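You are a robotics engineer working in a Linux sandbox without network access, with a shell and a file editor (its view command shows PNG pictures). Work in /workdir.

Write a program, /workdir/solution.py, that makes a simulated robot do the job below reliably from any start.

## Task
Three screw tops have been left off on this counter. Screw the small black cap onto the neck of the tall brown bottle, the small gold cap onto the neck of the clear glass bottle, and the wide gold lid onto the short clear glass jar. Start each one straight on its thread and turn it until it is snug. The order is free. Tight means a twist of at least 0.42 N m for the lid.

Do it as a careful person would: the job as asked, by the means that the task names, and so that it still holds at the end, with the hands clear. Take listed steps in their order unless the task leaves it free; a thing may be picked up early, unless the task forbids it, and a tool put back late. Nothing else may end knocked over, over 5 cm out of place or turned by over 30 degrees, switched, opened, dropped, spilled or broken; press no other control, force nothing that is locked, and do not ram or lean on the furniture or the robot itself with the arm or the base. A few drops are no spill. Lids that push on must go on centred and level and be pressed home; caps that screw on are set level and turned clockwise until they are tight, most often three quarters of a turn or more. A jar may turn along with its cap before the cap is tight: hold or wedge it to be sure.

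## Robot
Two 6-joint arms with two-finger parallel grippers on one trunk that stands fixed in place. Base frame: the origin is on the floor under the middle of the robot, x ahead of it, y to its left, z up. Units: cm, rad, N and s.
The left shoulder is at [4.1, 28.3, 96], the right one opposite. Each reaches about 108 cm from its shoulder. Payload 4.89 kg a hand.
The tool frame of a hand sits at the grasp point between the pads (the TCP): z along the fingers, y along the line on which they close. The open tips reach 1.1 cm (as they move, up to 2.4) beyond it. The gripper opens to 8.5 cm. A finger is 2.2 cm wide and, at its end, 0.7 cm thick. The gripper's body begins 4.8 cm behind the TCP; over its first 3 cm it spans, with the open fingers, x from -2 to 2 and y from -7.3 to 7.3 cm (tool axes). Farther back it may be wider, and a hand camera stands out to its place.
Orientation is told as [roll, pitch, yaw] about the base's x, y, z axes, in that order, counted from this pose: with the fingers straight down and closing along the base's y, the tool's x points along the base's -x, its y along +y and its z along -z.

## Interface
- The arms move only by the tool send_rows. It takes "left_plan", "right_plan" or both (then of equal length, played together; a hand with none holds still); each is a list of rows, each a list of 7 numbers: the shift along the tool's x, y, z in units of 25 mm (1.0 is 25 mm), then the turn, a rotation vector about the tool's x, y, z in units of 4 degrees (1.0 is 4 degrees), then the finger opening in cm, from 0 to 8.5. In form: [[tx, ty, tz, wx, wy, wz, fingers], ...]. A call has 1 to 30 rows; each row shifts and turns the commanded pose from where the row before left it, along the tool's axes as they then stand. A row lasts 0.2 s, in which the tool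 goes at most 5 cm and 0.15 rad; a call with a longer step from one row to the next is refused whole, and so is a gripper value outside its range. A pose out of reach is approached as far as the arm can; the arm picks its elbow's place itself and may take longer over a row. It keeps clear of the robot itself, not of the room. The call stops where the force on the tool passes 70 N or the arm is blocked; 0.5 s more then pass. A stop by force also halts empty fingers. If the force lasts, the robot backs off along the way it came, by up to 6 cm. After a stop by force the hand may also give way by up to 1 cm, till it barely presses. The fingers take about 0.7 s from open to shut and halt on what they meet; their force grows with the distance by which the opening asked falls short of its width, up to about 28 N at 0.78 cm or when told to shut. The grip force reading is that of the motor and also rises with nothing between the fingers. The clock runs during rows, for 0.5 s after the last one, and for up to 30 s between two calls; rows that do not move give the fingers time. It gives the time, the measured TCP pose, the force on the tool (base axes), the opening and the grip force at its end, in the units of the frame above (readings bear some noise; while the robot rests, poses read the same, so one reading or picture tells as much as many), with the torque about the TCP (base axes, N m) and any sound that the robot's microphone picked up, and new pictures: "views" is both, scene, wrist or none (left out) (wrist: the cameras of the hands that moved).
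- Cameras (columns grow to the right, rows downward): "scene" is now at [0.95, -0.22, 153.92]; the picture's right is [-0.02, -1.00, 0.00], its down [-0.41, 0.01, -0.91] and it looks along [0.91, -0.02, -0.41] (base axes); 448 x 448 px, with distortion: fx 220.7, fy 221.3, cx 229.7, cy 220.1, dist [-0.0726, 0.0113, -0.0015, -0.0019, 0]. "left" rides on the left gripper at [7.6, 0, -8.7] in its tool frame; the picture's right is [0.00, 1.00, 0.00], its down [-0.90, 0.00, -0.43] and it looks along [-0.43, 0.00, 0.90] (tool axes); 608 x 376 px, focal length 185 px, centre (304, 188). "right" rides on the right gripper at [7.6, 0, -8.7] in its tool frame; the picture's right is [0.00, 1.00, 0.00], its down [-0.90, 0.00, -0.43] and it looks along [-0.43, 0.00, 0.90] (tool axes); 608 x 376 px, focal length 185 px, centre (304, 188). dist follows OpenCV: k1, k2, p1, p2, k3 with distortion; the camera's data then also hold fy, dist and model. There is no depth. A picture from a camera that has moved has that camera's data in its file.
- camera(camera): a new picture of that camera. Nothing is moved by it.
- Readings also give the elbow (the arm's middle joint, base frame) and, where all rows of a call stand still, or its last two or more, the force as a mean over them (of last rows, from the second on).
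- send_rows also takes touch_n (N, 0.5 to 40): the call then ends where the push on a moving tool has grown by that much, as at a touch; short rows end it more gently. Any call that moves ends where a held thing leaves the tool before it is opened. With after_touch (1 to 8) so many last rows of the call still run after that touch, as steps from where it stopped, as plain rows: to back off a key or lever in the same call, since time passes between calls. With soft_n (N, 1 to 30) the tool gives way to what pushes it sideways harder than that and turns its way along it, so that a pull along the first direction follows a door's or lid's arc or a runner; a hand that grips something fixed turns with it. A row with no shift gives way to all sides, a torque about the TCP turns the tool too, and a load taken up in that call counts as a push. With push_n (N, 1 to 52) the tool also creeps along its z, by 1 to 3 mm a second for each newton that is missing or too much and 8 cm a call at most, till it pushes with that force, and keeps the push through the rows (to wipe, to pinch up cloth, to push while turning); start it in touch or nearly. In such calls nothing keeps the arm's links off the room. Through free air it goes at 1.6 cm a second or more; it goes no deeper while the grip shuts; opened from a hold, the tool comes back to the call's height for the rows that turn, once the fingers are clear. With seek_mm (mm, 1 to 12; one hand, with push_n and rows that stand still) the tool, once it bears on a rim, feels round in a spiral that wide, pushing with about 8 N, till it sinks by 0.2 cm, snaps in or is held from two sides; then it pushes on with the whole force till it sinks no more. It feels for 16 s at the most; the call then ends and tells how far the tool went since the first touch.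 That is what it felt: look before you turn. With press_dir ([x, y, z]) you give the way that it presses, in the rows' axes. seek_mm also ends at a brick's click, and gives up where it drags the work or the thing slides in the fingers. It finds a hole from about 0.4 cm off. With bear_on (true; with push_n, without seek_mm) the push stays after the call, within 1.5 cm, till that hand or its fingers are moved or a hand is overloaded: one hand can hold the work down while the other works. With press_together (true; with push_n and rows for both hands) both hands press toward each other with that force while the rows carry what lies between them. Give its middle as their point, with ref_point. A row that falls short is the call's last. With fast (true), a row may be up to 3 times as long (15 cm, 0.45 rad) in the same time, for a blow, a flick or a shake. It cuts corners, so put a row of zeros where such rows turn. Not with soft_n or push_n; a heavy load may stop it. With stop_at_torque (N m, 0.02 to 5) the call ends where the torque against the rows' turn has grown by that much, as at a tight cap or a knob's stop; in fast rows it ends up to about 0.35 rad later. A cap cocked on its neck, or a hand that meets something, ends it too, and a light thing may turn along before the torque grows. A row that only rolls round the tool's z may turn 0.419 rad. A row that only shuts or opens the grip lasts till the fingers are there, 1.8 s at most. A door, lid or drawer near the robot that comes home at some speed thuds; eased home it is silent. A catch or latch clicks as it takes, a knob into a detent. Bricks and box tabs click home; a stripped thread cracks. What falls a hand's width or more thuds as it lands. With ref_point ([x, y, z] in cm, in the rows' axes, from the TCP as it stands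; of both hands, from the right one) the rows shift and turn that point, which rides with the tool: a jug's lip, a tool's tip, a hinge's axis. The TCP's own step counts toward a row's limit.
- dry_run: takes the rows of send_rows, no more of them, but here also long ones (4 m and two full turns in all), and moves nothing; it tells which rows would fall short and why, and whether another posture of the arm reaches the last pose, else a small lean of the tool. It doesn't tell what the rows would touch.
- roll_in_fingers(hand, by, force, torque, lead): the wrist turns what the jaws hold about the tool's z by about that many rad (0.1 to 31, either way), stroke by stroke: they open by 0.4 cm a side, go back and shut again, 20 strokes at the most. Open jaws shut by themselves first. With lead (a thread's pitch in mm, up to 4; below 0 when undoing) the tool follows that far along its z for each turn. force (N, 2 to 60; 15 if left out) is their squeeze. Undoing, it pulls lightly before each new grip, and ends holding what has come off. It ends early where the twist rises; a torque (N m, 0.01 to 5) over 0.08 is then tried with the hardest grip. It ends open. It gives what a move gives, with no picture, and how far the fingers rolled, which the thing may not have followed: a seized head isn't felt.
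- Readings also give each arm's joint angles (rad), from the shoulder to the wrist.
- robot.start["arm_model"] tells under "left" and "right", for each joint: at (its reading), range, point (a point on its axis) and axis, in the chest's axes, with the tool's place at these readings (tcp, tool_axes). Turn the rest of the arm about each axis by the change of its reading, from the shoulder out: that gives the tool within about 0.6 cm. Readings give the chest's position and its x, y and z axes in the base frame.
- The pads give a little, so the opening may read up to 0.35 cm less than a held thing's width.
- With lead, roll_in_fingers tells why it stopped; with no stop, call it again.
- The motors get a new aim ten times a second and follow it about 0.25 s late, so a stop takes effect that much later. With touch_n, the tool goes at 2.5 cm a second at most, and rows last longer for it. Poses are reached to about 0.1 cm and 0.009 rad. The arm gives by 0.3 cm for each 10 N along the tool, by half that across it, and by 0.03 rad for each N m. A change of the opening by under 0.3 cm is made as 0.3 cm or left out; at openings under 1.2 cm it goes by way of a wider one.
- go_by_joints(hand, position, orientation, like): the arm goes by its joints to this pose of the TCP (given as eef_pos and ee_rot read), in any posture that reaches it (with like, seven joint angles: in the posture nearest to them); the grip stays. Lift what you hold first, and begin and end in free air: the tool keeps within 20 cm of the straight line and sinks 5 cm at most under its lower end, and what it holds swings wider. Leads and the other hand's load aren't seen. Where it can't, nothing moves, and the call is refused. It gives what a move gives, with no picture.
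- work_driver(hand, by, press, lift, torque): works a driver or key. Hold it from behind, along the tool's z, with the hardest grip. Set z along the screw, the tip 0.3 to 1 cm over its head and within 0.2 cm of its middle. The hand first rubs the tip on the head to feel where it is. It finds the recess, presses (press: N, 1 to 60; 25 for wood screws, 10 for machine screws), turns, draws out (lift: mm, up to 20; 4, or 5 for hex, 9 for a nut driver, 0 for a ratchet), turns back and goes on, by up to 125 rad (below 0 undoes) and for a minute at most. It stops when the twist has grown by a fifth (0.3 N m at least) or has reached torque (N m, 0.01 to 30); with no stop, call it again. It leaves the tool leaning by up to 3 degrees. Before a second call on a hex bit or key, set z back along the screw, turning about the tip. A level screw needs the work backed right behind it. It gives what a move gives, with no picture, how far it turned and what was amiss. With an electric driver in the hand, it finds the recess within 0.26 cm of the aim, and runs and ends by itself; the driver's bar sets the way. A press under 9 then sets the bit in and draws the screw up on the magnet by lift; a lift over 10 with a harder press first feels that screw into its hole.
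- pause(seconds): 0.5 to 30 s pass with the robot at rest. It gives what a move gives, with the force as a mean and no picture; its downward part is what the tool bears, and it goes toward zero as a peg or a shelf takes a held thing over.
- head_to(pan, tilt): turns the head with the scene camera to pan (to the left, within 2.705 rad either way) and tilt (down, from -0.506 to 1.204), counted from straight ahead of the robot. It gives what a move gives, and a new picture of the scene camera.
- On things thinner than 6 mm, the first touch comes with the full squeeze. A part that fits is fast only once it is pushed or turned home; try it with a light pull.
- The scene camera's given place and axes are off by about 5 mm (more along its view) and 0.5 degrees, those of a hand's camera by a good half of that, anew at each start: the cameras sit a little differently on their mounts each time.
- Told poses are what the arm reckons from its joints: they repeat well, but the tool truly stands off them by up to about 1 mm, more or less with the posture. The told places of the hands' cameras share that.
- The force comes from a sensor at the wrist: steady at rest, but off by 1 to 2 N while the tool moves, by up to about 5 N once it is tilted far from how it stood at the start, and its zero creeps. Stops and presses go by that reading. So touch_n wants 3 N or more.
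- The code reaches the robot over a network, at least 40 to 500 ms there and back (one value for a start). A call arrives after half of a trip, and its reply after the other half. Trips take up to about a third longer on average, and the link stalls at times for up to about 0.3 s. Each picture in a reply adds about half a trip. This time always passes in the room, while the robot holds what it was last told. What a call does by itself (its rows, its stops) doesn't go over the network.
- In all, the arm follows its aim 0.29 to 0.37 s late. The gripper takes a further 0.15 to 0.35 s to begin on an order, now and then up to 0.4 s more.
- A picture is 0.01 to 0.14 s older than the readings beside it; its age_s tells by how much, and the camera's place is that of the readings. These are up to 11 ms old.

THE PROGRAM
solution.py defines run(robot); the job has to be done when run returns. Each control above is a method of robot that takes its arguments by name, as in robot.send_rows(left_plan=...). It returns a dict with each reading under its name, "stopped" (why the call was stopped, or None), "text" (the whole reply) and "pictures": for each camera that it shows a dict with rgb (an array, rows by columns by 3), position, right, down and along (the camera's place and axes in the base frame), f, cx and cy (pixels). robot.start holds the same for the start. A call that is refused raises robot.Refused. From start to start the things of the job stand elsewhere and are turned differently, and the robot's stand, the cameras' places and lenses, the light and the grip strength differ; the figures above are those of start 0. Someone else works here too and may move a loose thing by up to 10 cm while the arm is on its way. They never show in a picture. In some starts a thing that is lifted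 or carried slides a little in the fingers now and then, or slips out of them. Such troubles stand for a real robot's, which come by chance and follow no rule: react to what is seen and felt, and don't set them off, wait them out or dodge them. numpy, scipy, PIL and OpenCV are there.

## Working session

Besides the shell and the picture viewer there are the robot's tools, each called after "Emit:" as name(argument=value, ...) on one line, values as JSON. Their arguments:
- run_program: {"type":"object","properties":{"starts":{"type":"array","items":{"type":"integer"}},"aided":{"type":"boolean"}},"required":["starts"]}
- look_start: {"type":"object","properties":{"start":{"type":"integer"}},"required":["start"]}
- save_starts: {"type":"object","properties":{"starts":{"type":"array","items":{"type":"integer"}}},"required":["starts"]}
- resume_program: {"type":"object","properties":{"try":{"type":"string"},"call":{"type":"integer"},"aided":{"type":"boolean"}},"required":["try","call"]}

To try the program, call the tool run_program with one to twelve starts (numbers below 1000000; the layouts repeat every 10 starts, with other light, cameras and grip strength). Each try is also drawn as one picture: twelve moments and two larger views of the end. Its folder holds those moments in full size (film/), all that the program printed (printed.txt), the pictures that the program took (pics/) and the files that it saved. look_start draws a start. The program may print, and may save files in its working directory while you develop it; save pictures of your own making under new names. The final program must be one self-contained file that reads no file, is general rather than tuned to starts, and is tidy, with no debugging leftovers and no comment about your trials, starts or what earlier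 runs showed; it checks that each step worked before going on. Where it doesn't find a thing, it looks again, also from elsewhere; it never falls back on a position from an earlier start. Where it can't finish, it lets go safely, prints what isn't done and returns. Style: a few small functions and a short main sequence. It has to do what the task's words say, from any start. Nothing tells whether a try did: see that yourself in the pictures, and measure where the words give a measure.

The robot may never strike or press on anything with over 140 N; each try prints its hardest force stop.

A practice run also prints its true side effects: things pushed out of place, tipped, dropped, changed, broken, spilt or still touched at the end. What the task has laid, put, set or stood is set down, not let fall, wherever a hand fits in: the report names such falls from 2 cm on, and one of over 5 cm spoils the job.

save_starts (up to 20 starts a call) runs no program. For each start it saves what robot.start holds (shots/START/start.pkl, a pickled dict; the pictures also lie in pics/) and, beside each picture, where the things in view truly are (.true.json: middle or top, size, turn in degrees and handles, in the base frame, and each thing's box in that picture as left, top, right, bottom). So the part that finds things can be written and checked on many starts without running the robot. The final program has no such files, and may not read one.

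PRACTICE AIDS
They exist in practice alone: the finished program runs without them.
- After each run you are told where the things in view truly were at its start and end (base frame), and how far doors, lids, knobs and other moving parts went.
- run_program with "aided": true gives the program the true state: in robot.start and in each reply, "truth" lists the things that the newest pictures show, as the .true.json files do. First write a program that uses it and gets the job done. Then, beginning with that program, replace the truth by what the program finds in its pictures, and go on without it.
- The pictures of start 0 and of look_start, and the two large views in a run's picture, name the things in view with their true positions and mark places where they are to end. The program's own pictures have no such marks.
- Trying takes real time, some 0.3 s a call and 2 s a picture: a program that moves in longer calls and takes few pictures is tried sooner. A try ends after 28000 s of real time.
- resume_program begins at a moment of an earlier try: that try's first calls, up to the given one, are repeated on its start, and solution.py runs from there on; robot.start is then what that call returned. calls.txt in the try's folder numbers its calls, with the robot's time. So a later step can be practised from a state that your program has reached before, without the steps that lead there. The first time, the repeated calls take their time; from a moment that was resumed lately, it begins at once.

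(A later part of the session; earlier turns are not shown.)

```bash
cd /workdir; for s in 80 82 84 86 87; do echo == $s; grep -v "SURVEY\| see take\|mount" runs/016_start$s/notes.txt | cut -c1-190 | head -48; done
```

```text
== 80
[26 c18 #5] INJECT look2
[56 c34 #11] JOB 3 left clear bottle a=-35/-35 [ 82. -15.]->[ 81. -12.]
[106 c52 #15] see hold clear bottle  [ 80.61 -11.99] 0.59 err [-0.09  0.01] 
[126 c62 #18] held gold cap [ 0.11 -0.    2.58] 0.61 true [0.16 0.02 2.65]
[134 c66 #18] press {} [ 80.52 -11.88 102.46] over seat 0.08 [-0.9 -0.4  6.3] 
[137 c69 #19] see screw_on clear bottle capped [ 80.49 -11.83] 0.48 err [-0.21  0.17] [ 80.7 -12.   99.8   0.    6. ]
[159 c79 #19] INJECT stroke
[159 c79 #19] SAID injected in run_down
[232 c119 #31] JOB 7 left clear bottle a=-35/-35 [ 81. -12.]->[ 81. -12.]
[275 c134 #35] see hold clear bottle capped [ 80.63 -11.87] 0.5 err [-0.07  0.03] [  80.7  -11.9   99.7    0.  -114. ]
[301 c148 #35] bound at 133.33
[351 c172 #35] SAID The gold cap did not run down its thread.
[429 c212 #47] JOB 13 right gold lid a=0/0 [81.  3.]->[91. -0.]; right clear bottle a=30/30 [ 81. -12.]->[81.  9.]
[476 c226 #49] moved right gold lid a=0/0 [81.  3.]->[91. -0.]
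[520 c244 #53] see hold clear bottle capped [80.59  8.93] 0.58 err [-0.11 -0.07] [ 80.7   9.   99.8   0.  116. ]
[571 c270 #53] bound at 306.67
[578 c275 #53] twist 0.56 at 12.0
[626 c300 #59] JOB 14 right brown bottle a=35/35 [95.  9.]->[78.  8.]
[680 c318 #63] see hold brown bottle  [78.25  7.69] 0.63 err [-0.05 -0.01] 
[705 c329 #66] held black cap [ 0.15 -0.    2.44] 0.59 true [0.06 0.01 2.66]
[712 c333 #66] press {} [ 78.06   7.65 108.54] over seat 0.3 [0.3 0.  6.3] 
[716 c336 #67] see screw_on brown bottle capped [78.09  7.61] 0.58 err [-0.11 -0.09] [ 78.2   7.7 105.8   0.   -3. ]
[762 c358 #67] bound at 253.33
[768 c364 #67] twist 0.6 at 11.0
[815 c389 #73] JOB 63 right gold lid a=0/0 [91. -0.]->[87. -2.]; left jar a=-15/-25 [84. 29.]->[80.  1.]
[860 c403 #75] moved right gold lid a=0/0 [91. -0.]->[87. -2.]
[907 c421 #79] see hold jar  [79.77  0.81] 0.6 err [-0.03  0.11] 
[933 c432 #82] held gold lid [-0.15  0.    2.03] 0.65 true [-0.12  0.    2.01]
[940 c436 #82] press {} [79.85  0.68 97.43] over seat -0.0 [-0.2  1.   7.1] 
[944 c439 #83] see screw_on jar capped [79.61  0.81] 0.4 err [-0.19  0.01] [ 79.8   0.8  95.4   0.  148. ]
[988 c461 #83] bound at 253.33
[994 c466 #83] twist 0.56 at 10.33
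[1046 c491 #89] JOB None
[1046 c491 #89] SAID The black cap is tight on the brown bottle.
[1046 c491 #89] SAID The gold cap is tight on the clear bottle.
[1046 c491 #89] SAID The gold lid is tight on the jar.
== 82
[27 c18 #5] JOB 2 left clear bottle a=-35/-35 [ 81. -13.]->[ 81. -11.]
[54 c25 #8] SAID The clear bottle is not where it was.
[89 c46 #14] JOB 8 left clear bottle a=-35/-35 [ 86. -14.]->[ 80. -11.]
[140 c64 #18] see hold clear bottle  [ 80.47 -10.95] 0.58 err [-0.03  0.05] 
[160 c74 #21] held gold cap [ 0.01 -0.    2.42] 0.62 true [0.02 0.07 2.56]
[167 c78 #21] press {} [ 80.51 -10.97 102.39] over seat 0.17 [ 0.  -0.3  5.4] 
[171 c81 #22] see screw_on clear bottle capped [ 80.35 -10.83] 0.43 err [-0.15  0.17] [ 80.5 -11.   99.8   0.    6. ]
[213 c103 #22] bound at 253.33
[219 c108 #22] twist 0.56 at 11.67
[268 c133 #28] JOB 15 left gold lid a=0/0 [81.  3.]->[81. -5.]; right brown bottle a=15/30 [96.  2.]->[78.  8.]
[315 c147 #30] moved left gold lid a=0/0 [81.  3.]->[81. -5.]
[360 c165 #34] see hold brown bottle  [78.13  7.41] 0.62 err [-0.07 -0.19] 
[384 c176 #37] held black cap [-0.09  0.    2.66] 0.62 true [ 0.05 -0.07  2.59]
[392 c180 #37] press {} [ 78.16   7.47 108.48] over seat 0.02 [-0.2  1.2  6.1] 
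[396 c183 #38] see screw_on brown bottle capped [78.01  7.45] 0.58 err [-0.09 -0.15] [ 78.1   7.6 105.8   0.    6. ]
[438 c205 #38] bound at 253.33
[445 c210 #38] twist 0.57 at 9.5
[494 c235 #44] JOB 21 left jar a=-20/-20 [86. 28.]->[78.  5.]
[546 c253 #48] see hold jar  [77.57  5.41] 0.56 err [-0.03  0.01] 
[562 c260 #50] INJECT drop:gold lid
[566 c262 #50] dropped at [ 79.54  -0.07 101.38]
[567 c263 #50] SAID The gold lid slipped from the right hand.
[610 c287 #56] JOB 21 left jar a=-25/-25 [78.  5.]->[79.  4.]
[663 c305 #60] see hold jar  [79.19  3.99] 0.62 err [-0.01  0.09] 
[690 c316 #63] held gold lid [-0.1   0.    2.31] 0.73 true [-0.    0.06  2.13]
[697 c320 #63] press {} [79.26  4.   98.38] over seat 0.67 [-1.4 -0.9  6.7] 
[714 c321 #63] TEXT ['the right tool went since the first touch: [0.25, 0.49, 0.0]']
[714 c321 #63] press {'seek_mm': 5} [79.48  4.48 98.39] over seat 0.68 [-3.  -0.2  6.4] 
[716 c323 #64] held gold lid [-0.12  0.    2.35] 0.72 true [ 0.02 -0.04  2.15]
[722 c327 #64] press {} [79.27  3.93 98.39] over seat 0.64 [-1.8 -0.6  5.3] 
[740 c328 #64] TEXT ['the right tool went since the first touch: [0.12, 0.61, 0.0]']
[740 c328 #64] press {'seek_mm': 8} [79.38  4.55 98.4 ] over seat 0.65 [-3.1 -0.1  5.5] 
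[740 c328 #64] SAID The gold lid did not find the neck.
[794 c357 #70] JOB 32 left jar a=-25/-25 [79.  4.]->[79.  4.]
[843 c372 #74] see hold jar  [79.23  4.01] 0.61 err [0.03 0.01] 
[871 c383 #77] held gold lid [-0.12  0.    2.2 ] 0.73 true [-0.    0.03  2.15]
[877 c387 #77] press {} [79.36  3.94 98.35] over seat 0.75 [-1.5  0.5  5.3] 
[894 c388 #77] TEXT ['the right tool went since the first touch: [0.27, 0.45, 0.0]']
[894 c388 #77] press {'seek_mm': 5} [79.62  4.38 98.35] over seat 0.75 [-2.5  0.3  5.1] 
[896 c390 #78] held gold lid [-0.09  0.    2.22] 0.74 true [-0.02 -0.    2.09]
[903 c394 #78] press {} [79.32  4.03 98.35] over seat 0.73 [-2.6 -1.3  5.4] 
[920 c395 #78] TEXT ['the right tool went since the first touch: [0.12, 0.56, 0.0]']
[920 c395 #78] press {'seek_mm': 8} [79.44  4.57 98.36] over seat 0.74 [-2.3 -0.3  4.5] 
[920 c395 #78] SAID The gold lid did not find the neck.
[974 c424 #84] JOB 46 right gold lid a=-60/-60 [82. -5.]->[82. -5.]; right jar a=30/30 [79.  4.]->[81.  6.]
[1014 c435 #86] moved right gold lid a=-60/-60 [82. -5.]->[82. -5.]
[1057 c453 #90] see hold jar  [80.53  5.67] 0.63 err [-0.07 -0.03] 
[1086 c464 #93] held gold lid [-0.33  0.01  2.15] 0.49 true [-0.28 -0.05  3.57]
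== 84
[32 c18 #5] INJECT look2
[66 c34 #11] JOB 4 left clear bottle a=-35/-40 [ 86. -21.]->[ 82. -22.]
[117 c52 #15] see hold clear bottle  [ 81.99 -22.27] 0.62 err [0.09 0.13] 
[140 c62 #18] held gold cap [0.07 0.   2.55] 0.63 true [0.07 0.11 2.61]
[148 c66 #18] press {} [ 81.92 -22.29 102.46] over seat 0.11 [ 1.  -0.1  5.9] 
[152 c69 #19] see screw_on clear bottle capped [ 81.95 -22.19] 0.5 err [0.05 0.21] [ 81.9 -22.4  99.8   0.   39. ]
[193 c87 #19] INJECT stroke
[193 c87 #19] SAID injected in run_down
[275 c127 #31] JOB 6 left clear bottle a=-40/-40 [ 82. -22.]->[ 82. -22.]
[320 c142 #35] see hold clear bottle capped [ 82.13 -22.17] 0.52 err [0.13 0.13] [ 82.  -22.3  99.6   0.  161. ]
[330 c148 #35] bound at 13.33
[385 c172 #35] SAID The gold cap did not run down its thread.
[470 c212 #47] JOB 12 right clear bottle a=25/25 [ 82. -22.]->[78.  2.]
[526 c231 #51] see hold clear bottle capped [76.95  1.55] 0.62 err [-0.05  0.05] [ 77.    1.5  99.8   0.  150. ]
[534 c235 #52] see hold clear bottle capped [76.93  1.53] 0.6 err [-0.07  0.03] [ 77.    1.5  99.8   0.  150. ]
[582 c257 #52] bound at 280.0
[591 c263 #52] twist 0.59 at 12.17
[648 c289 #58] JOB 14 right brown bottle a=35/35 [72. 18.]->[73. 18.]
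[705 c307 #62] see hold brown bottle  [73.17 17.61] 0.61 err [0.07 0.11] 
[746 c320 #65] held black cap [-0.16 -0.    2.47] 0.63 true [-0.14  0.02  2.45]
[753 c324 #65] press {} [ 73.25  17.69 108.93] over seat 0.66 [ 0.2 -0.3  0.8] 
[771 c325 #65] TEXT ['the left tool went since the first touch: [0.3, -0.5, 0.05]']
[771 c325 #65] press {'seek_mm': 5} [ 73.51  17.15 108.25] over seat -0.02 [-2.4  9.3  7.2] 
[776 c328 #66] see screw_on brown bottle capped [73.17 17.53] 0.61 err [-0.03 -0.07] [ 73.2  17.6 105.8   0.   89. ]
[824 c350 #66] bound at 253.33
[832 c356 #66] twist 0.57 at 12.17
[886 c381 #72] JOB 23 right brown bottle a=25/25 [72. 18.]->[91.  7.]; left jar a=-15/-20 [83. 20.]->[75.  5.]
[941 c397 #75] moved right brown bottle a=25/25 [72. 18.]->[91.  7.]
[996 c416 #79] see hold jar  [75.27  5.57] 0.64 err [0.07 0.07] 
[1018 c426 #82] held gold lid [-0.01  0.    1.98] 0.65 true [-0.01  0.05  2.03]
[1027 c431 #82] press {} [75.25  5.61 97.47] over seat 0.09 [-1.   0.1  4.6] 
[1031 c434 #83] see screw_on jar capped [75.03  5.65] 0.4 err [-0.17  0.15] [75.2  5.5 95.4  0.  24. ]
[1080 c456 #83] bound at 253.33
[1089 c462 #83] twist 0.57 at 11.17
[1142 c487 #89] JOB None
[1186 c503 #92] moved right clear bottle a=0/0 [ 82. -22.]->[ 86. -21.]
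[1218 c520 #98] JOB None
[1266 c536 #101] moved right brown bottle a=25/25 [91.  8.]->[73. 18.]
[1298 c553 #107] JOB None
[1298 c553 #107] SAID The black cap is tight on the brown bottle.
[1298 c553 #107] SAID The gold cap is tight on the clear bottle.
[1298 c553 #107] SAID The gold lid is tight on the jar.
== 86
[27 c18 #5] JOB 3 left clear bottle a=-40/-40 [ 82. -22.]->[ 84. -21.]
[53 c25 #8] SAID The clear bottle is not where it was.
[89 c46 #14] JOB 43 left gold lid a=0/0 [86. -7.]->[ 83. -17.]; left jar a=-20/-30 [94. 18.]->[84. -9.]
[153 c60 #16] moved left gold lid a=0/0 [86. -7.]->[ 83. -17.]
[202 c78 #20] see hold jar  [83.69 -8.61] 0.6 err [-0.11 -0.01] 
[232 c88 #22] INJECT offset 0.5
[234 c90 #23] held gold lid [ 0.08 -0.    2.05] 0.67 true [ 0.2  -0.    2.07]
[240 c94 #23] press {} [83.97 -8.26 98.29] over seat 0.84 [ 0.9 -0.4  6. ] 
[246 c95 #23] TEXT ['the right tool went since the first touch: [-0.32, -0.2, -0.85]']
[246 c95 #23] press {'seek_mm': 5} [83.64 -8.45 97.44] over seat -0.01 [ 0.2 -0.3  1.6]  it sank and bears again, or i
[250 c98 #24] see screw_on jar capped [83.77 -8.57] 0.4 err [-0.03  0.03] [  83.8   -8.6   95.4    0.  -108. ]
[294 c120 #24] bound at 246.67
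[302 c126 #24] twist 0.59 at 12.17
[352 c151 #30] JOB 41 right clear bottle a=15/15 [ 87. -26.]->[96.  3.]; right brown bottle a=40/40 [ 97. -14.]->[83. 19.]
[414 c168 #33] moved right clear bottle a=15/15 [ 87. -26.]->[96.  3.]
[459 c186 #37] see hold brown bottle  [83.41 19.59] 0.62 err [-0.09 -0.01] 
[494 c197 #39] INJECT offset 0.8
[496 c199 #40] held black cap [-0.12 -0.    2.41] 0.61 true [-0.09  0.09  2.43]
[502 c203 #40] press {} [ 84.15  20.14 109.21] over seat 1.0 [0.5 0.4 5.8] 
[519 c204 #40] TEXT ['the left tool went since the first touch: [0.49, -0.22, 0.0]']
[519 c204 #40] press {'seek_mm': 5} [ 84.62  19.92 109.19] over seat 0.98 [0.9 2.1 6.8] 
[521 c206 #41] held black cap [-0.1  -0.    2.37] 0.61 true [-0.04 -0.02  2.37]
[527 c210 #41] press {} [ 84.11  20.2  109.21] over seat 1.04 [ 0.4 -0.6  4.7] 
[544 c211 #41] TEXT ['the left tool went since the first touch: [0.12, 0.63, 0.0]']
[544 c211 #41] press {'seek_mm': 8} [ 84.22  20.84 109.19] over seat 1.02 [-2.  -0.2  6.1] 
[544 c211 #41] SAID The black cap did not find the neck.
[604 c240 #47] JOB 14 right brown bottle a=40/40 [83. 20.]->[83. 21.]
[655 c258 #51] see hold brown bottle  [83.41 21.35] 0.6 err [0.01 0.05] 
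[692 c269 #53] INJECT offset
[692 c269 #53] INJECT offset 1.3
[694 c271 #54] held black cap [-0.19 -0.    2.07] 0.6 true [-0.12 -0.01  2.09]
[700 c275 #54] press {} [ 84.61  22.31 108.85] over seat 0.98 [-0.6 -0.6  6.3] 
[716 c276 #54] TEXT ['the left tool went since the first touch: [-0.3, 0.39, 0.01]']
[716 c276 #54] press {'seek_mm': 5} [ 84.31  22.68 108.87] over seat 1.0 [ 0.  -6.9  7.3] 
[718 c278 #55] held black cap [-0.16 -0.    2.04] 0.62 true [-0.09  0.04  2.14]
[725 c282 #55] press {} [ 84.59  22.28 108.83] over seat 0.99 [-0.3  0.1  6.9] 
[742 c283 #55] TEXT ['the left tool went since the first touch: [0.07, 0.71, 0.0]']
[742 c283 #55] press {'seek_mm': 8} [ 84.66  22.98 108.84] over seat 1.0 [-1.1 -0.7  6.4] 
[742 c283 #55] SAID The black cap did not find the neck.
[802 c312 #61] JOB 25 right black cap a=0/0 [87.  8.]->[ 93. -26.]; left brown bottle a=-20/-40 [83. 22.]->[ 83. -22.]
[855 c327 #63] moved right black cap a=0/0 [87.  8.]->[ 93. -26.]
[903 c346 #67] see hold brown bottle  [ 83.33 -21.93] 0.55 err [-0.07 -0.03] 
[928 c357 #70] held black cap [ 0.14 -0.01  2.39] 0.41 true [ 0.02 -0.02  2.72]
[933 c361 #70] press {} [ 83.2  -21.91 109.49] over seat 1.3 [0.2 0.1 5.9] 
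[938 c362 #70] TEXT ['the right tool went since the first touch: [0.16, 0.01, -0.94]']
[938 c362 #70] press {'seek_mm': 5} [ 83.36 -21.9  108.55] over seat 0.36 [ 0.  -0.3  1.5]  it sank and bears again, or i
[942 c365 #71] see screw_on brown bottle capped [ 83.25 -21.89] 0.46 err [-0.15  0.01] [ 83.4 -21.9 105.8   0.   16. ]
[989 c387 #71] bound at 253.33
== 87
[29 c18 #5] INJECT look2
[61 c34 #11] JOB 1 left clear bottle a=-35/-35 [ 80. -14.]->[ 80. -14.]
[108 c49 #15] see hold clear bottle  [ 79.41 -14.19] 0.58 err [-0.09  0.01] 
[131 c59 #18] held gold cap [-0.09  0.    2.59] 0.62 true [-0.01 -0.04  2.63]
[139 c63 #18] press {} [ 79.5  -14.22 102.49] over seat 0.1 [-0.1  0.2  5.5] 
[143 c66 #19] see screw_on clear bottle capped [ 79.33 -14.15] 0.44 err [-0.17  0.05] [ 79.5 -14.2  99.8   0.   40. ]
[194 c88 #19] bound at 253.33
[194 c88 #19] INJECT tighten
[194 c88 #19] SAID injected before tighten
[271 c128 #31] JOB 6 left clear bottle a=-35/-35 [ 79. -14.]->[ 79. -14.]
[318 c143 #35] see hold clear bottle capped [ 79.43 -14.17] 0.47 err [-0.07  0.03] [ 79.5 -14.2  99.6   0.  149. ]
[327 c149 #35] bound at 6.67
[379 c173 #35] SAID The gold cap did not run down its thread.
[455 c213 #47] JOB 15 right gold lid a=0/0 [76. -2.]->[88. -2.]; right clear bottle a=25/25 [ 80. -14.]->[75. -1.]
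[512 c227 #49] moved right gold lid a=0/0 [76. -2.]->[88. -2.]
[559 c245 #53] see hold clear bottle capped [74.99 -0.79] 0.52 err [-0.01 -0.09] [ 75.   -0.7  99.8   0.  150. ]
[616 c271 #53] bound at 306.67
[624 c277 #53] twist 0.59 at 12.17
[673 c302 #59] JOB 9 right brown bottle a=25/25 [88.  9.]->[76.  3.]
[726 c320 #63] see hold brown bottle  [76.21  2.75] 0.66 err [ 0.01 -0.05] 
[754 c331 #66] held black cap [-0.14 -0.    2.73] 0.68 true [-0.16  0.    2.77]
[762 c335 #66] press {} [ 76.32   2.81 108.62] over seat 0.09 [-3.1 -0.2  6.5] 
[766 c338 #67] see screw_on brown bottle capped [76.13  2.71] 0.59 err [-0.07  0.01] [ 76.2   2.8 105.8   0.  -83. ]
[812 c360 #67] bound at 253.33
[821 c367 #67] twist 0.59 at 12.67
[871 c392 #73] JOB 22 right gold lid a=0/0 [88. -2.]->[88. -5.]; left jar a=-15/-25 [82. 22.]->[77. -0.]
[913 c406 #75] moved right gold lid a=0/0 [88. -2.]->[88. -5.]
[961 c424 #79] see hold jar  [77.01 -0.19] 0.55 err [-0.09  0.01] 
[982 c434 #82] held gold lid [-0.08 -0.    1.94] 0.64 true [-0.02 -0.03  1.97]
[989 c438 #82] press {} [77.07 -0.24 97.43] over seat 0.09 [-0.4  0.7  5.8] 
[993 c441 #83] see screw_on jar capped [76.89 -0.23] 0.37 err [-0.21  0.07] [ 77.   -0.3  95.4   0.  -17. ]
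[1040 c463 #83] bound at 253.33
[1049 c469 #83] twist 0.59 at 11.17
[1102 c494 #89] JOB None
[1102 c494 #89] SAID The black cap is tight on the brown bottle.
[1102 c494 #89] SAID The gold cap is tight on the clear bottle.
[1102 c494 #89] SAID The gold lid is tight on the jar.
```

```bash
cd /workdir && pkill -f stress.py; ./build.sh && wc -l solution.py && cat build.sh && cat src/1_*.py src/2_*.py
```

```text
1076 solution.py
1076 solution.py
#!/bin/sh
# build.sh [dev parts...]
cd /workdir; cat src/*.py > solution.py; for p in "$@"; do cat dev/$p.py >> solution.py; done; python -m py_compile solution.py && wc -l solution.py
"""Screws three loose tops onto their bottles and jar.

One hand takes a vessel from the side and stands it where the other hand reaches it from above.
That hand sets the top on and turns it tight; then the vessel goes back to its place.
Lengths are in cm and angles in degrees, in the robot's base frame unless told otherwise.
"""
from collections import Counter
from dataclasses import dataclass, replace
from itertools import combinations, product

import cv2
import numpy as np
from scipy import ndimage, optimize
from scipy.sparse import csgraph, csr_matrix
from scipy.spatial.transform import Rotation

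COUNTER = 88.0
UP = np.array([0.0, 0.0, 1.0])
OPEN = 8.5


class Trouble(Exception):
    """A step did not work out; the hands let go and the counter is looked over again."""


@dataclass(frozen=True)
class Thing:
    """A round thing: its colour, the score from which it counts as seen, and its outline as (radius, height).

    A vessel also has a ring round its neck (radius, height), a top, and a grip from the side
    (height, distance short of its axis, lean of the hand).
    """
    name: str
    colour: str
    clarity: float
    profile: tuple
    ring: tuple = None
    top: 'Thing' = None
    grip: tuple = None

    @property
    def radius(self):
        return self.profile[1][0]

    @property
    def height(self):
        return self.profile[-1][1]

    @property
    def seat(self):
        """How high above a vessel's foot the rim of its top lies once that is on."""
        return self.height + 0.45 - self.top.height

    @property
    def columns(self):
        """Upright cylinders (radius, height) that hold the thing, a vessel with its top on."""
        if not self.top:
            return [(self.radius, self.height)]
        return [(self.radius, (self.profile[2][1] + self.profile[3][1]) / 2), (self.top.radius, self.height + 0.7)]


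VESSELS = (
    Thing('brown bottle', 'brown', 0.2, ((2.7, 0), (3.03, 0.7), (3.03, 12.2), (1.37, 16.6), (1.37, 18.8)), (1.5, 17.1),
          Thing('black cap', 'black', 0.65, ((1.67, 0), (1.67, 1.6))), (9.0, 0.1, 89)),
    Thing('clear bottle', 'milky', 0.3, ((3.0, 0), (3.3, 0.5), (3.3, 8.3), (1.65, 10.6), (1.65, 12.8)), (1.8, 11.12),
          Thing('gold cap', 'gold', 0.42, ((2.0, 0), (2.0, 1.6))), (6.3, 0.1, 84)),
    Thing('jar', 'greenish', 0.3, ((3.75, 0), (4.0, 0.5), (4.0, 4.9), (3.2, 6.6), (3.1, 8.3)), (3.2, 6.73),
          Thing('gold lid', 'gold', 0.65, ((3.4, 0), (3.4, 1.5))), (4.4, 0.4, 77)),
)


def ramp(value, zero, one):
    return np.clip((value - zero) / (one - zero), 0, 1)


def level(heading):
    """The level unit vectors at the headings."""
    angle = np.radians(heading)
    return np.stack([np.cos(angle), np.sin(angle), np.zeros_like(angle)], -1)


def apart(points, other):
    """The level distances between points."""
    return np.hypot(points[..., 0] - other[..., 0], points[..., 1] - other[..., 1])


def circle(radius, height, count=48):
    return radius * level(np.arange(count) * 360 / count) + height * UP


def grid(*axes):
    """All combinations of the values on the axes, one to a row."""
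    return np.stack(np.meshgrid(*axes, indexing='ij'), -1).reshape(-1, len(axes)).astype(float)


# ---------------------------------------------------------------- the shape and reach of the arms

SIDE = {'left': 1.0, 'right': -1.0}
OTHER = {'left': 'right', 'right': 'left'}
SHOULDER = {hand: np.array([6.0, 42.0 * side, 96.0]) for hand, side in SIDE.items()}
UPPER_ARM, FOREARM, WRIST_OFFSET, WRIST, HAND = 42.5, 39.2, 13.35, 10.0, 24.2
FINGERS_DOWN = np.diag([-1.0, 1.0, -1.0])
ROLL_LIMIT = 166


def pose(tcp, heading, lean, roll):
    """Tool poses as x, y, z, heading, lean from straight down, and roll about the fingers."""
    return np.stack(np.broadcast_arrays(*np.moveaxis(np.asarray(tcp, float), -1, 0), heading, lean, roll), -1)


def shifted(poses, shift):
    return poses + pose(shift, 0, 0, 0)


def sideways(poses):
    """Whether the poses are for a grip from the side, for which the wrist is flipped over."""
    return poses[..., 4] > 55


def tool_axes(poses):
    turns = Rotation.from_euler('ZYZ', poses.reshape(-1, 6)[:, 3:] * [1, -1, -1], degrees=True)
    return (turns.as_matrix() @ FINGERS_DOWN).reshape(poses.shape[:-1] + (3, 3))


def swing(hand, wrist):
    """The heading of the arm's plane with the wrist at these points."""
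    x, y, _ = np.moveaxis(wrist - SHOULDER[hand], -1, 0)
    return np.degrees(np.arctan2(y, x) + SIDE[hand] * np.arcsin(WRIST_OFFSET / np.maximum(np.hypot(x, y), 20)))


def posture(hand, poses):
    """The joint angles (rad), the stretch that the arm has left, and points along its wrist and forearm."""
    side, axes = SIDE[hand], tool_axes(poses)
    wrist = poses[..., :3] - HAND * axes[..., 2]
    heading = swing(hand, wrist)
    out, across = level(heading), level(heading + 90)
    twist = np.arccos(-side * np.sum(across * axes[..., 2], -1) * 0.9999) * np.where(sideways(poses), -1, 1)
    link = np.cross(axes[..., 2], across) / np.sin(twist)[..., None]
    knuckle = wrist - WRIST * link
    end = knuckle + WRIST_OFFSET * side * across
    far, high = np.sum((end - SHOULDER[hand]) * out, -1), end[..., 2] - SHOULDER[hand][2]
    bend = np.arccos(np.clip((far ** 2 + high ** 2 - UPPER_ARM ** 2 - FOREARM ** 2) / (2 * UPPER_ARM * FOREARM), -1, 1))
    tilt = np.arctan2(far, high) - np.arctan2(FOREARM * np.sin(bend), UPPER_ARM + FOREARM * np.cos(bend))
    elbow = SHOULDER[hand] + UPPER_ARM * (np.sin(tilt)[..., None] * out + np.cos(tilt)[..., None] * UP)
    pitch = tilt + bend + np.arctan2(link[..., 2], np.sum(link * out, -1))
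    roll = side * np.arctan2(-np.sum(link * axes[..., 1], -1), -np.sum(link * axes[..., 0], -1))
    joints = np.stack([-side * np.radians(heading), tilt, 0 * tilt, bend, pitch, twist, roll], -1)
    points = [wrist, knuckle, (knuckle + end) / 2, *np.linspace(end, elbow, 5)[:3]]
    return joints, UPPER_ARM + FOREARM - np.hypot(far, high), np.stack(points, -2)


def finger_reach(gap):
    """How far the fingertips stand beyond the TCP at an opening."""
    return np.sqrt(5.7 ** 2 - (gap / 2 - 0.6) ** 2) - 3.3


def body(hand, poses, gap):
    """Spheres (x, y, z, radius) that cover the hand, the wrist and the forearm."""
    knuckle = 3.7 + 0.2 * gap
    fingers = [(0, y * side, z, radius) for side in (1, -1) for y, z, radius in (
        (gap / 2 + 0.2, finger_reach(gap) - 1, 1.1), (gap / 2 + 1, -2.2, 1.5), (knuckle, -5, 2.0), (knuckle - 0.5, -7.5, 2.0))]
    rest = [(0, 0, -8, 3.2), (0, 0, -12, 4.1), (0, 0, -16, 4.1), (0, 0, -20, 4.1), (0, 0, -29, 4.1),
            (-3.6, 0, -10, 2.3), (5.2, 0, -10, 1.6), (8.2, 0, -9.8, 2.1)]
    local = np.array(fingers + rest)
    centres = poses[..., None, :3] + local[:, :3] @ np.swapaxes(tool_axes(poses), -1, -2)
    centres = np.concatenate([centres, posture(hand, poses)[2]], -2)
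    radii = np.r_[local[:, 3], 4.5, 5.0, 5.0, 5.5, 4.5, 4.5]
    return np.concatenate([centres, np.broadcast_to(radii[:, None], centres.shape[:-1] + (1,))], -1)


def pointing_down(hand, tcp, roll, least_lean=0):
    """The pose with the fingers as nearly straight down as the arm's reach allows."""
    poses = pose(tcp, swing(hand, tcp), np.arange(least_lean, 46, 5), roll)
    return poses[min(np.sum(posture(hand, poses)[1] < 1.5), len(poses) - 1)]


def resting(hand, from_side=False):
    """The pose in which a hand waits, high and in front of the counter."""
    return pose([60, 40 * SIDE[hand], 120], 0, *((85, 180) if from_side else (0, 0)))


def between(way, shift=2.0, turn=8.0):
    """Poses along a way, at most so many cm and degrees apart; the first is left out."""
    steps = []
    for start, end in zip(way, way[1:]):
        change = end - start
        count = max(np.linalg.norm(change[:3]) / shift, np.abs(change[3:]).sum() / turn, 1)
        steps.extend(np.linspace(start, end, int(np.ceil(count)) + 1)[1:])
    return np.array(steps)
```

```bash
cd /workdir && cat src/3_*.py
```

```text
# ---------------------------------------------------------------- seeing

CAMERA = np.array([7.63, 0.0, -8.67])

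# How well a pixel fits a colour, from its log brightness, redness and blueness against the bare wood.
COLOURS = {
    'wood': lambda light, red, blue: ramp(abs(red), 0.12, 0.07) * ramp(abs(blue), 0.16, 0.09) * ramp(light, -1.2, -0.8),
    'brown': lambda light, red, blue: ramp(red, 0.12, 0.25),
    'milky': lambda light, red, blue: ramp(blue, 0.02, 0.08) * ramp(blue, 0.36, 0.26) * ramp(red, -0.3, -0.2),
    'greenish': lambda light, red, blue: ramp(red, -0.015, -0.05) * ramp(blue, 0.08, 0.02),
    'black': lambda light, red, blue: ramp(light, -0.6, -1.0) * ramp(blue, 0.03, 0.15),
    'gold': lambda light, red, blue: ramp(blue, -0.1, -0.25) * ramp(red, 0.26, 0.18) * ramp(red, -0.15, -0.08),
}


class View:
    """A picture from a hand's camera, with its colours taken relative to the counter's wood."""

    def __init__(self, picture, tcp, tool, mount):
        self.tcp, self.tool = tcp, tool
        self.told = tcp + tool @ CAMERA, np.array([picture['right'], picture['down'], picture['along']])
        self.remount(np.zeros(6) if mount is None else mount)
        self.focal = picture['f']
        self.centre = np.array([picture['cx'], picture['cy']]) - 0.5
        self.log = np.log(cv2.GaussianBlur(picture['rgb'].astype(np.float32), (0, 0), 0.7) + 6)
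        red, green, blue = np.moveaxis(self.log, -1, 0)
        tones = np.dstack([green, red - green, blue - green])
        self.tones = tones - self.wood_tone(tones)

    def remount(self, mount):
        """Corrects the camera's told pose by a shift and a turn along its own axes."""
        place, axes = self.told
        self.place = place + mount[:3] @ axes
        self.axes = Rotation.from_rotvec(mount[3:], degrees=True).as_matrix() @ axes

    def wood_tone(self, tones):
        found = self.sample(tones, grid(np.arange(70, 125), np.arange(-60, 61), [COUNTER]))
        found = found[np.isfinite(found[:, 0])]
        if len(found) < 50:
            found = tones.reshape(-1, 3)
        found = found[found[:, 0] > np.percentile(found[:, 0], 80) - 0.7]
        found = found[found[:, 2] < np.percentile(found[:, 2], 30) + 0.15]
        return np.median(found, 0).astype(np.float32)

    def pixels(self, points):
        local = (points - self.place) @ self.axes.T
        depth = np.where(local[..., 2:] > 1, local[..., 2:], np.nan)
        return self.centre + self.focal * local[..., :2] / depth

    def read(self, image, pixels):
        """The image's values at the pixels, NaN outside the picture."""
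        flat = np.nan_to_num(pixels.reshape(-1, 2), nan=-9).astype(np.float32)
        table = np.resize(flat, (len(flat) // 512 + 1, 512, 2))
        values = cv2.remap(image, table, None, cv2.INTER_LINEAR, borderValue=(np.nan,) * 4)
        return values.reshape(-1, *image.shape[2:])[:len(flat)].reshape(pixels.shape[:-1] + image.shape[2:])

    def sample(self, image, points):
        return self.read(image, self.pixels(points))

    def colour(self, name):
        return COLOURS[name](*np.moveaxis(self.tones, -1, 0)).astype(np.float32)


def calibrate(views):
    """The error of a camera's mount, from the edges of its own open fingers and palm in some views."""
    edges = np.array([[(x0, y0 * side, z0), (x1, y1 * side, z1)] for side in (1, -1) for x0, y0, z0, x1, y1, z1 in (
        (-1.06, 4.26, -2.2, -1.06, 4.26, 0.7), (-0.8, 4.26, 1.11, 0.8, 4.26, 1.11), (1.0, 0.85, -4.79, 1.0, 1.3, -4.79))])
    bright = np.exp(np.max([view.log.mean(-1) for view in views], 0))
    view, mount = views[-1], np.zeros(6)
    lines = view.tcp + np.linspace(edges[:, 0], edges[:, 1], 8, axis=1) @ view.tool.T

    def project(trial):
        view.remount(trial)
        return view.pixels(lines)

    for reach, weights in ((16, [1, 1, 0, 1, 1, 0]), (16, 1), (6, 1), (4, 1)):
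        pixels = project(mount)
        middle, across = pixels.mean(1), (pixels[:, -1] - pixels[:, 0])[:, ::-1] * [1, -1]
        across *= np.sign(np.sum(across * (view.pixels(view.tcp) - middle), 1))[:, None] / np.hypot(*across.T)[:, None]
        steps = np.arange(-reach, reach, 0.1)
        profiles = view.read(bright, pixels[:, :, None] + steps[:, None] * across[:, None, None]).mean(1)
        seen = middle + across * steps[ndimage.gaussian_filter1d(profiles, 8, order=1).argmax(1), None]
        result = optimize.least_squares(
            lambda m: np.r_[np.sum((project(m).mean(1) - seen) * across, 1) * weights / 0.12, m / 0.3], mount)
        mount = result.x
    return mount if np.abs(result.fun[:6]).max() < 4 else np.zeros(6)


def mean(values):
    """The mean along the last axis, in which what lies outside the picture counts as nothing."""
    return np.nan_to_num(values).mean(-1)


def contrast(step):
    """The size of a step in log colour; hue counts for more than brightness."""
    light = step.mean(-1)
    return np.sqrt(light ** 2 + 6 * np.sum((step - light[..., None]) ** 2, -1))


def curve_score(view, curve, feet, width=0.0):
    """How clearly a closed curve shows over each foot: as a step in colour, or as a line of some width."""
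    middle = feet.mean(0) + curve
    along = np.roll(view.pixels(middle), -1, 0) - np.roll(view.pixels(middle), 1, 0)
    reach = 1.8 + width / 2 * view.focal / np.linalg.norm(middle[0] - view.place) if width else 1.2
    along *= reach / (np.linalg.norm(along, axis=1, keepdims=True) + 1e-9)
    pixels, across = view.pixels(feet[:, None] + curve), along[:, ::-1] * [1, -1]
    inner, outer = view.read(view.log, pixels - across), view.read(view.log, pixels + across)
    if width:
        strength = contrast((inner + outer) / 2 - view.read(view.log, pixels)) - contrast(outer - inner) / 2
    else:
        strength = contrast(outer - inner) - contrast(view.read(view.log, pixels + along) - view.read(view.log, pixels - along))
    return mean(strength / (np.abs(strength) + 0.3))


def silhouette(view, foot, profile):
    """Evenly spaced points, counted from its foot, on the outline of a convex round body."""
    points = np.vstack([circle(*section) for section in profile])
    pixels = np.nan_to_num(view.pixels(foot + points)).astype(np.float32)
    hull = cv2.convexHull(pixels, returnPoints=False)[:, 0]
    hull = np.r_[hull, hull[0]]
    run = np.r_[0, np.cumsum(np.linalg.norm(np.diff(pixels[hull], axis=0), axis=1))]
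    return np.stack([np.interp(np.arange(48) / 48 * run[-1], run, values) for values in points[hull].T], -1)


def body_score(view, vessel, feet):
    return curve_score(view, silhouette(view, feet.mean(0), vessel.profile[:-1]), feet)


def shape_score(view, thing, feet, capped=False):
    """How clearly the thing's edges show for each foot; of a vessel, with its neck ring or its top."""
    if thing.top:
        outline = body_score(view, thing, feet)
        if capped:
            return (outline + shape_score(view, thing.top, feet + thing.seat * UP)) / 2
        return (outline + 2 * curve_score(view, circle(*thing.ring), feet, 0.34)) / 3
    face, rim = (thing.radius - 0.05, thing.height - 0.05), (thing.radius - 0.05, 0.05)
    return (curve_score(view, circle(*face), feet) + curve_score(view, silhouette(view, feet.mean(0), [face, rim]), feet)) / 2


def colour_score(view, thing, feet, capped=False):
    """How much more of the thing's colour lies within its outline than beside it, for each foot."""
    if capped:
        return (colour_score(view, thing, feet) + colour_score(view, thing.top, feet + thing.seat * UP)) / 2
    image = view.colour(thing.colour)
    if thing.top:
        heights = np.linspace(0.1, 0.8, 6) * thing.height
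        radii = np.interp(heights, *np.transpose(thing.profile)[::-1])[:, None]
        side = np.cross(feet - view.place, UP)
        side = side[:, None] / np.linalg.norm(side, axis=1)[:, None, None]
        axis = feet[:, None] + heights[:, None] * UP
        inside = np.hstack([axis + side * radii * k for k in (-0.65, 0, 0.65)])
        beside = np.hstack([axis + side * (radii + 1) * k for k in (-1, 1)])
    else:
        inside = feet[:, None] + circle(0.7 * thing.radius, 0.8 * thing.height, 10)
        beside = feet[:, None] + circle(thing.radius + 1.2, 0.5 * thing.height, 12)
    return mean(view.sample(image, inside)) - mean(view.sample(image, beside))


def fit(views, thing, foot, capped=False, span=1.5, axes=np.eye(3)[:2], spacings=(0.2, 0.04)):
    """The score and the foot of a thing's best fit to the views, shifted from a guess along two axes."""
    for spacing in spacings:
        steps = np.arange(-span, span + 0.01, spacing)
        feet = foot + grid(steps, steps) @ axes
        scores = np.mean([shape_score(view, thing, feet, capped) for view in views], 0)
        foot, span = feet[scores.argmax()], 1.5 * spacing
    return scores.max(), foot


def candidates(views, thing, capped, found):
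    """The scores and feet of the likeliest places of a thing on the counter, clear of the things found so far."""
    def colours(feet):
        return np.mean([colour_score(view, thing, feet, capped) for view in views], 0)

    xs, ys = np.arange(68, 116), np.arange(-60, 61)
    feet = grid(xs, ys, [COUNTER])
    scores = colours(feet)
    for other, foot in found.items():
        scores[apart(feet, foot) < other.radius + thing.radius - 1] = -1
    peaks = np.flatnonzero(scores == ndimage.maximum_filter(scores.reshape(len(xs), len(ys)), 5).ravel())
    for peak in peaks[np.argsort(-scores[peaks])[:4]]:
        shape, foot = fit(views, thing, feet[peak], capped, 1.8, spacings=(0.3, 0.08))
        yield shape + colours(foot[None])[0] / 2, foot


def search(views, thing, found):
    """The foot of a thing, or None if it is not seen; a vessel may have its top on if that lies nowhere else."""
    states = [False, True] if thing.top and thing.top not in found else [False]
    score, foot = max((place for capped in states for place in candidates(views, thing, capped, found)),
                      key=lambda place: place[0])
    return foot if score > thing.clarity else None


def presence(view, thing, foot, capped):
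    """How plainly a view shows the thing at a foot, by its edges and its colour."""
    feet = foot + grid([-0.15, 0, 0.15], [-0.15, 0, 0.15], [0])
    edges = max(shape_score(view, thing, feet, capped).max(), body_score(view, thing, feet).max() if thing.top else 0)
    return edges + max(colour_score(view, thing, foot[None])[0], 0) / 4


def find_again(views, thing, foot, capped, span=1.5):
    """The exact foot of a thing that is expected near a place; the last of the views has to show it there."""
    _, foot = fit(views, thing, foot, capped, span)
    if presence(views[-1], thing, foot, capped) < 0.25:
        raise Trouble(f'The {thing.name} is not where it was.')
    return foot


def find_held(view, top):
    """Where the foot of a held top is, in the tool's axes; where it was gripped, if the picture is unclear."""
    gripped = view.tcp + view.tool[:, 2] * (0.4 + finger_reach(2 * top.radius))
    ray = (gripped - view.place) / np.linalg.norm(gripped - view.place)
    score, seen = fit([view], top, gripped, span=1.2, axes=np.array([ray, np.cross(ray, view.tool[:, 1])]))
    return ((seen if score > 0.3 else gripped) - view.tcp) @ view.tool


MAP_CORNER = np.array([60.0, -70.0, COUNTER])
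MAP_SHAPE = (60, 141, 34)


def map_counter(views, feet):
    """The counter's front edge, and the distance in 1 cm cells to whatever else stands on it.

    A cell is free if some view shows bare wood behind it.
    """
    cells = MAP_CORNER + grid(*map(np.arange, MAP_SHAPE)).reshape(MAP_SHAPE + (3,))
    wood = np.array([np.nan_to_num(view.sample(view.colour('wood'), cells[:, :, :16])) for view in views]).max(0)
    bare = np.sort([np.nan_to_num(view.sample(view.colour('wood'), cells[:, 30:110, 0])) for view in views], 0)[len(views) // 2]
    edge = MAP_CORNER[0] + np.argmin(np.cumsum(np.median(bare, 1)[:35] - 0.6)) + 0.5
    solid = (wood < 0.5) & (cells[:, :, :16, 0] > edge + 3)
    for thing, foot in feet.items():
        solid &= (apart(cells[:, :, :1], foot) > thing.radius + 2) | (np.arange(16) > thing.height + 4)
    parts, _ = ndimage.label(solid)
    bulky = parts * ndimage.binary_opening(solid, np.ones((2, 2, 2)))
    solid &= np.isin(parts, parts[:, :, 0]) & np.isin(parts, bulky[:, :, 4:])
    heights = (solid * np.arange(16)).max(2)
    heights[heights == 15] = MAP_SHAPE[2] - 10
    return edge, ndimage.distance_transform_edt(np.arange(MAP_SHAPE[2]) >= heights[:, :, None]) - 0.5
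```

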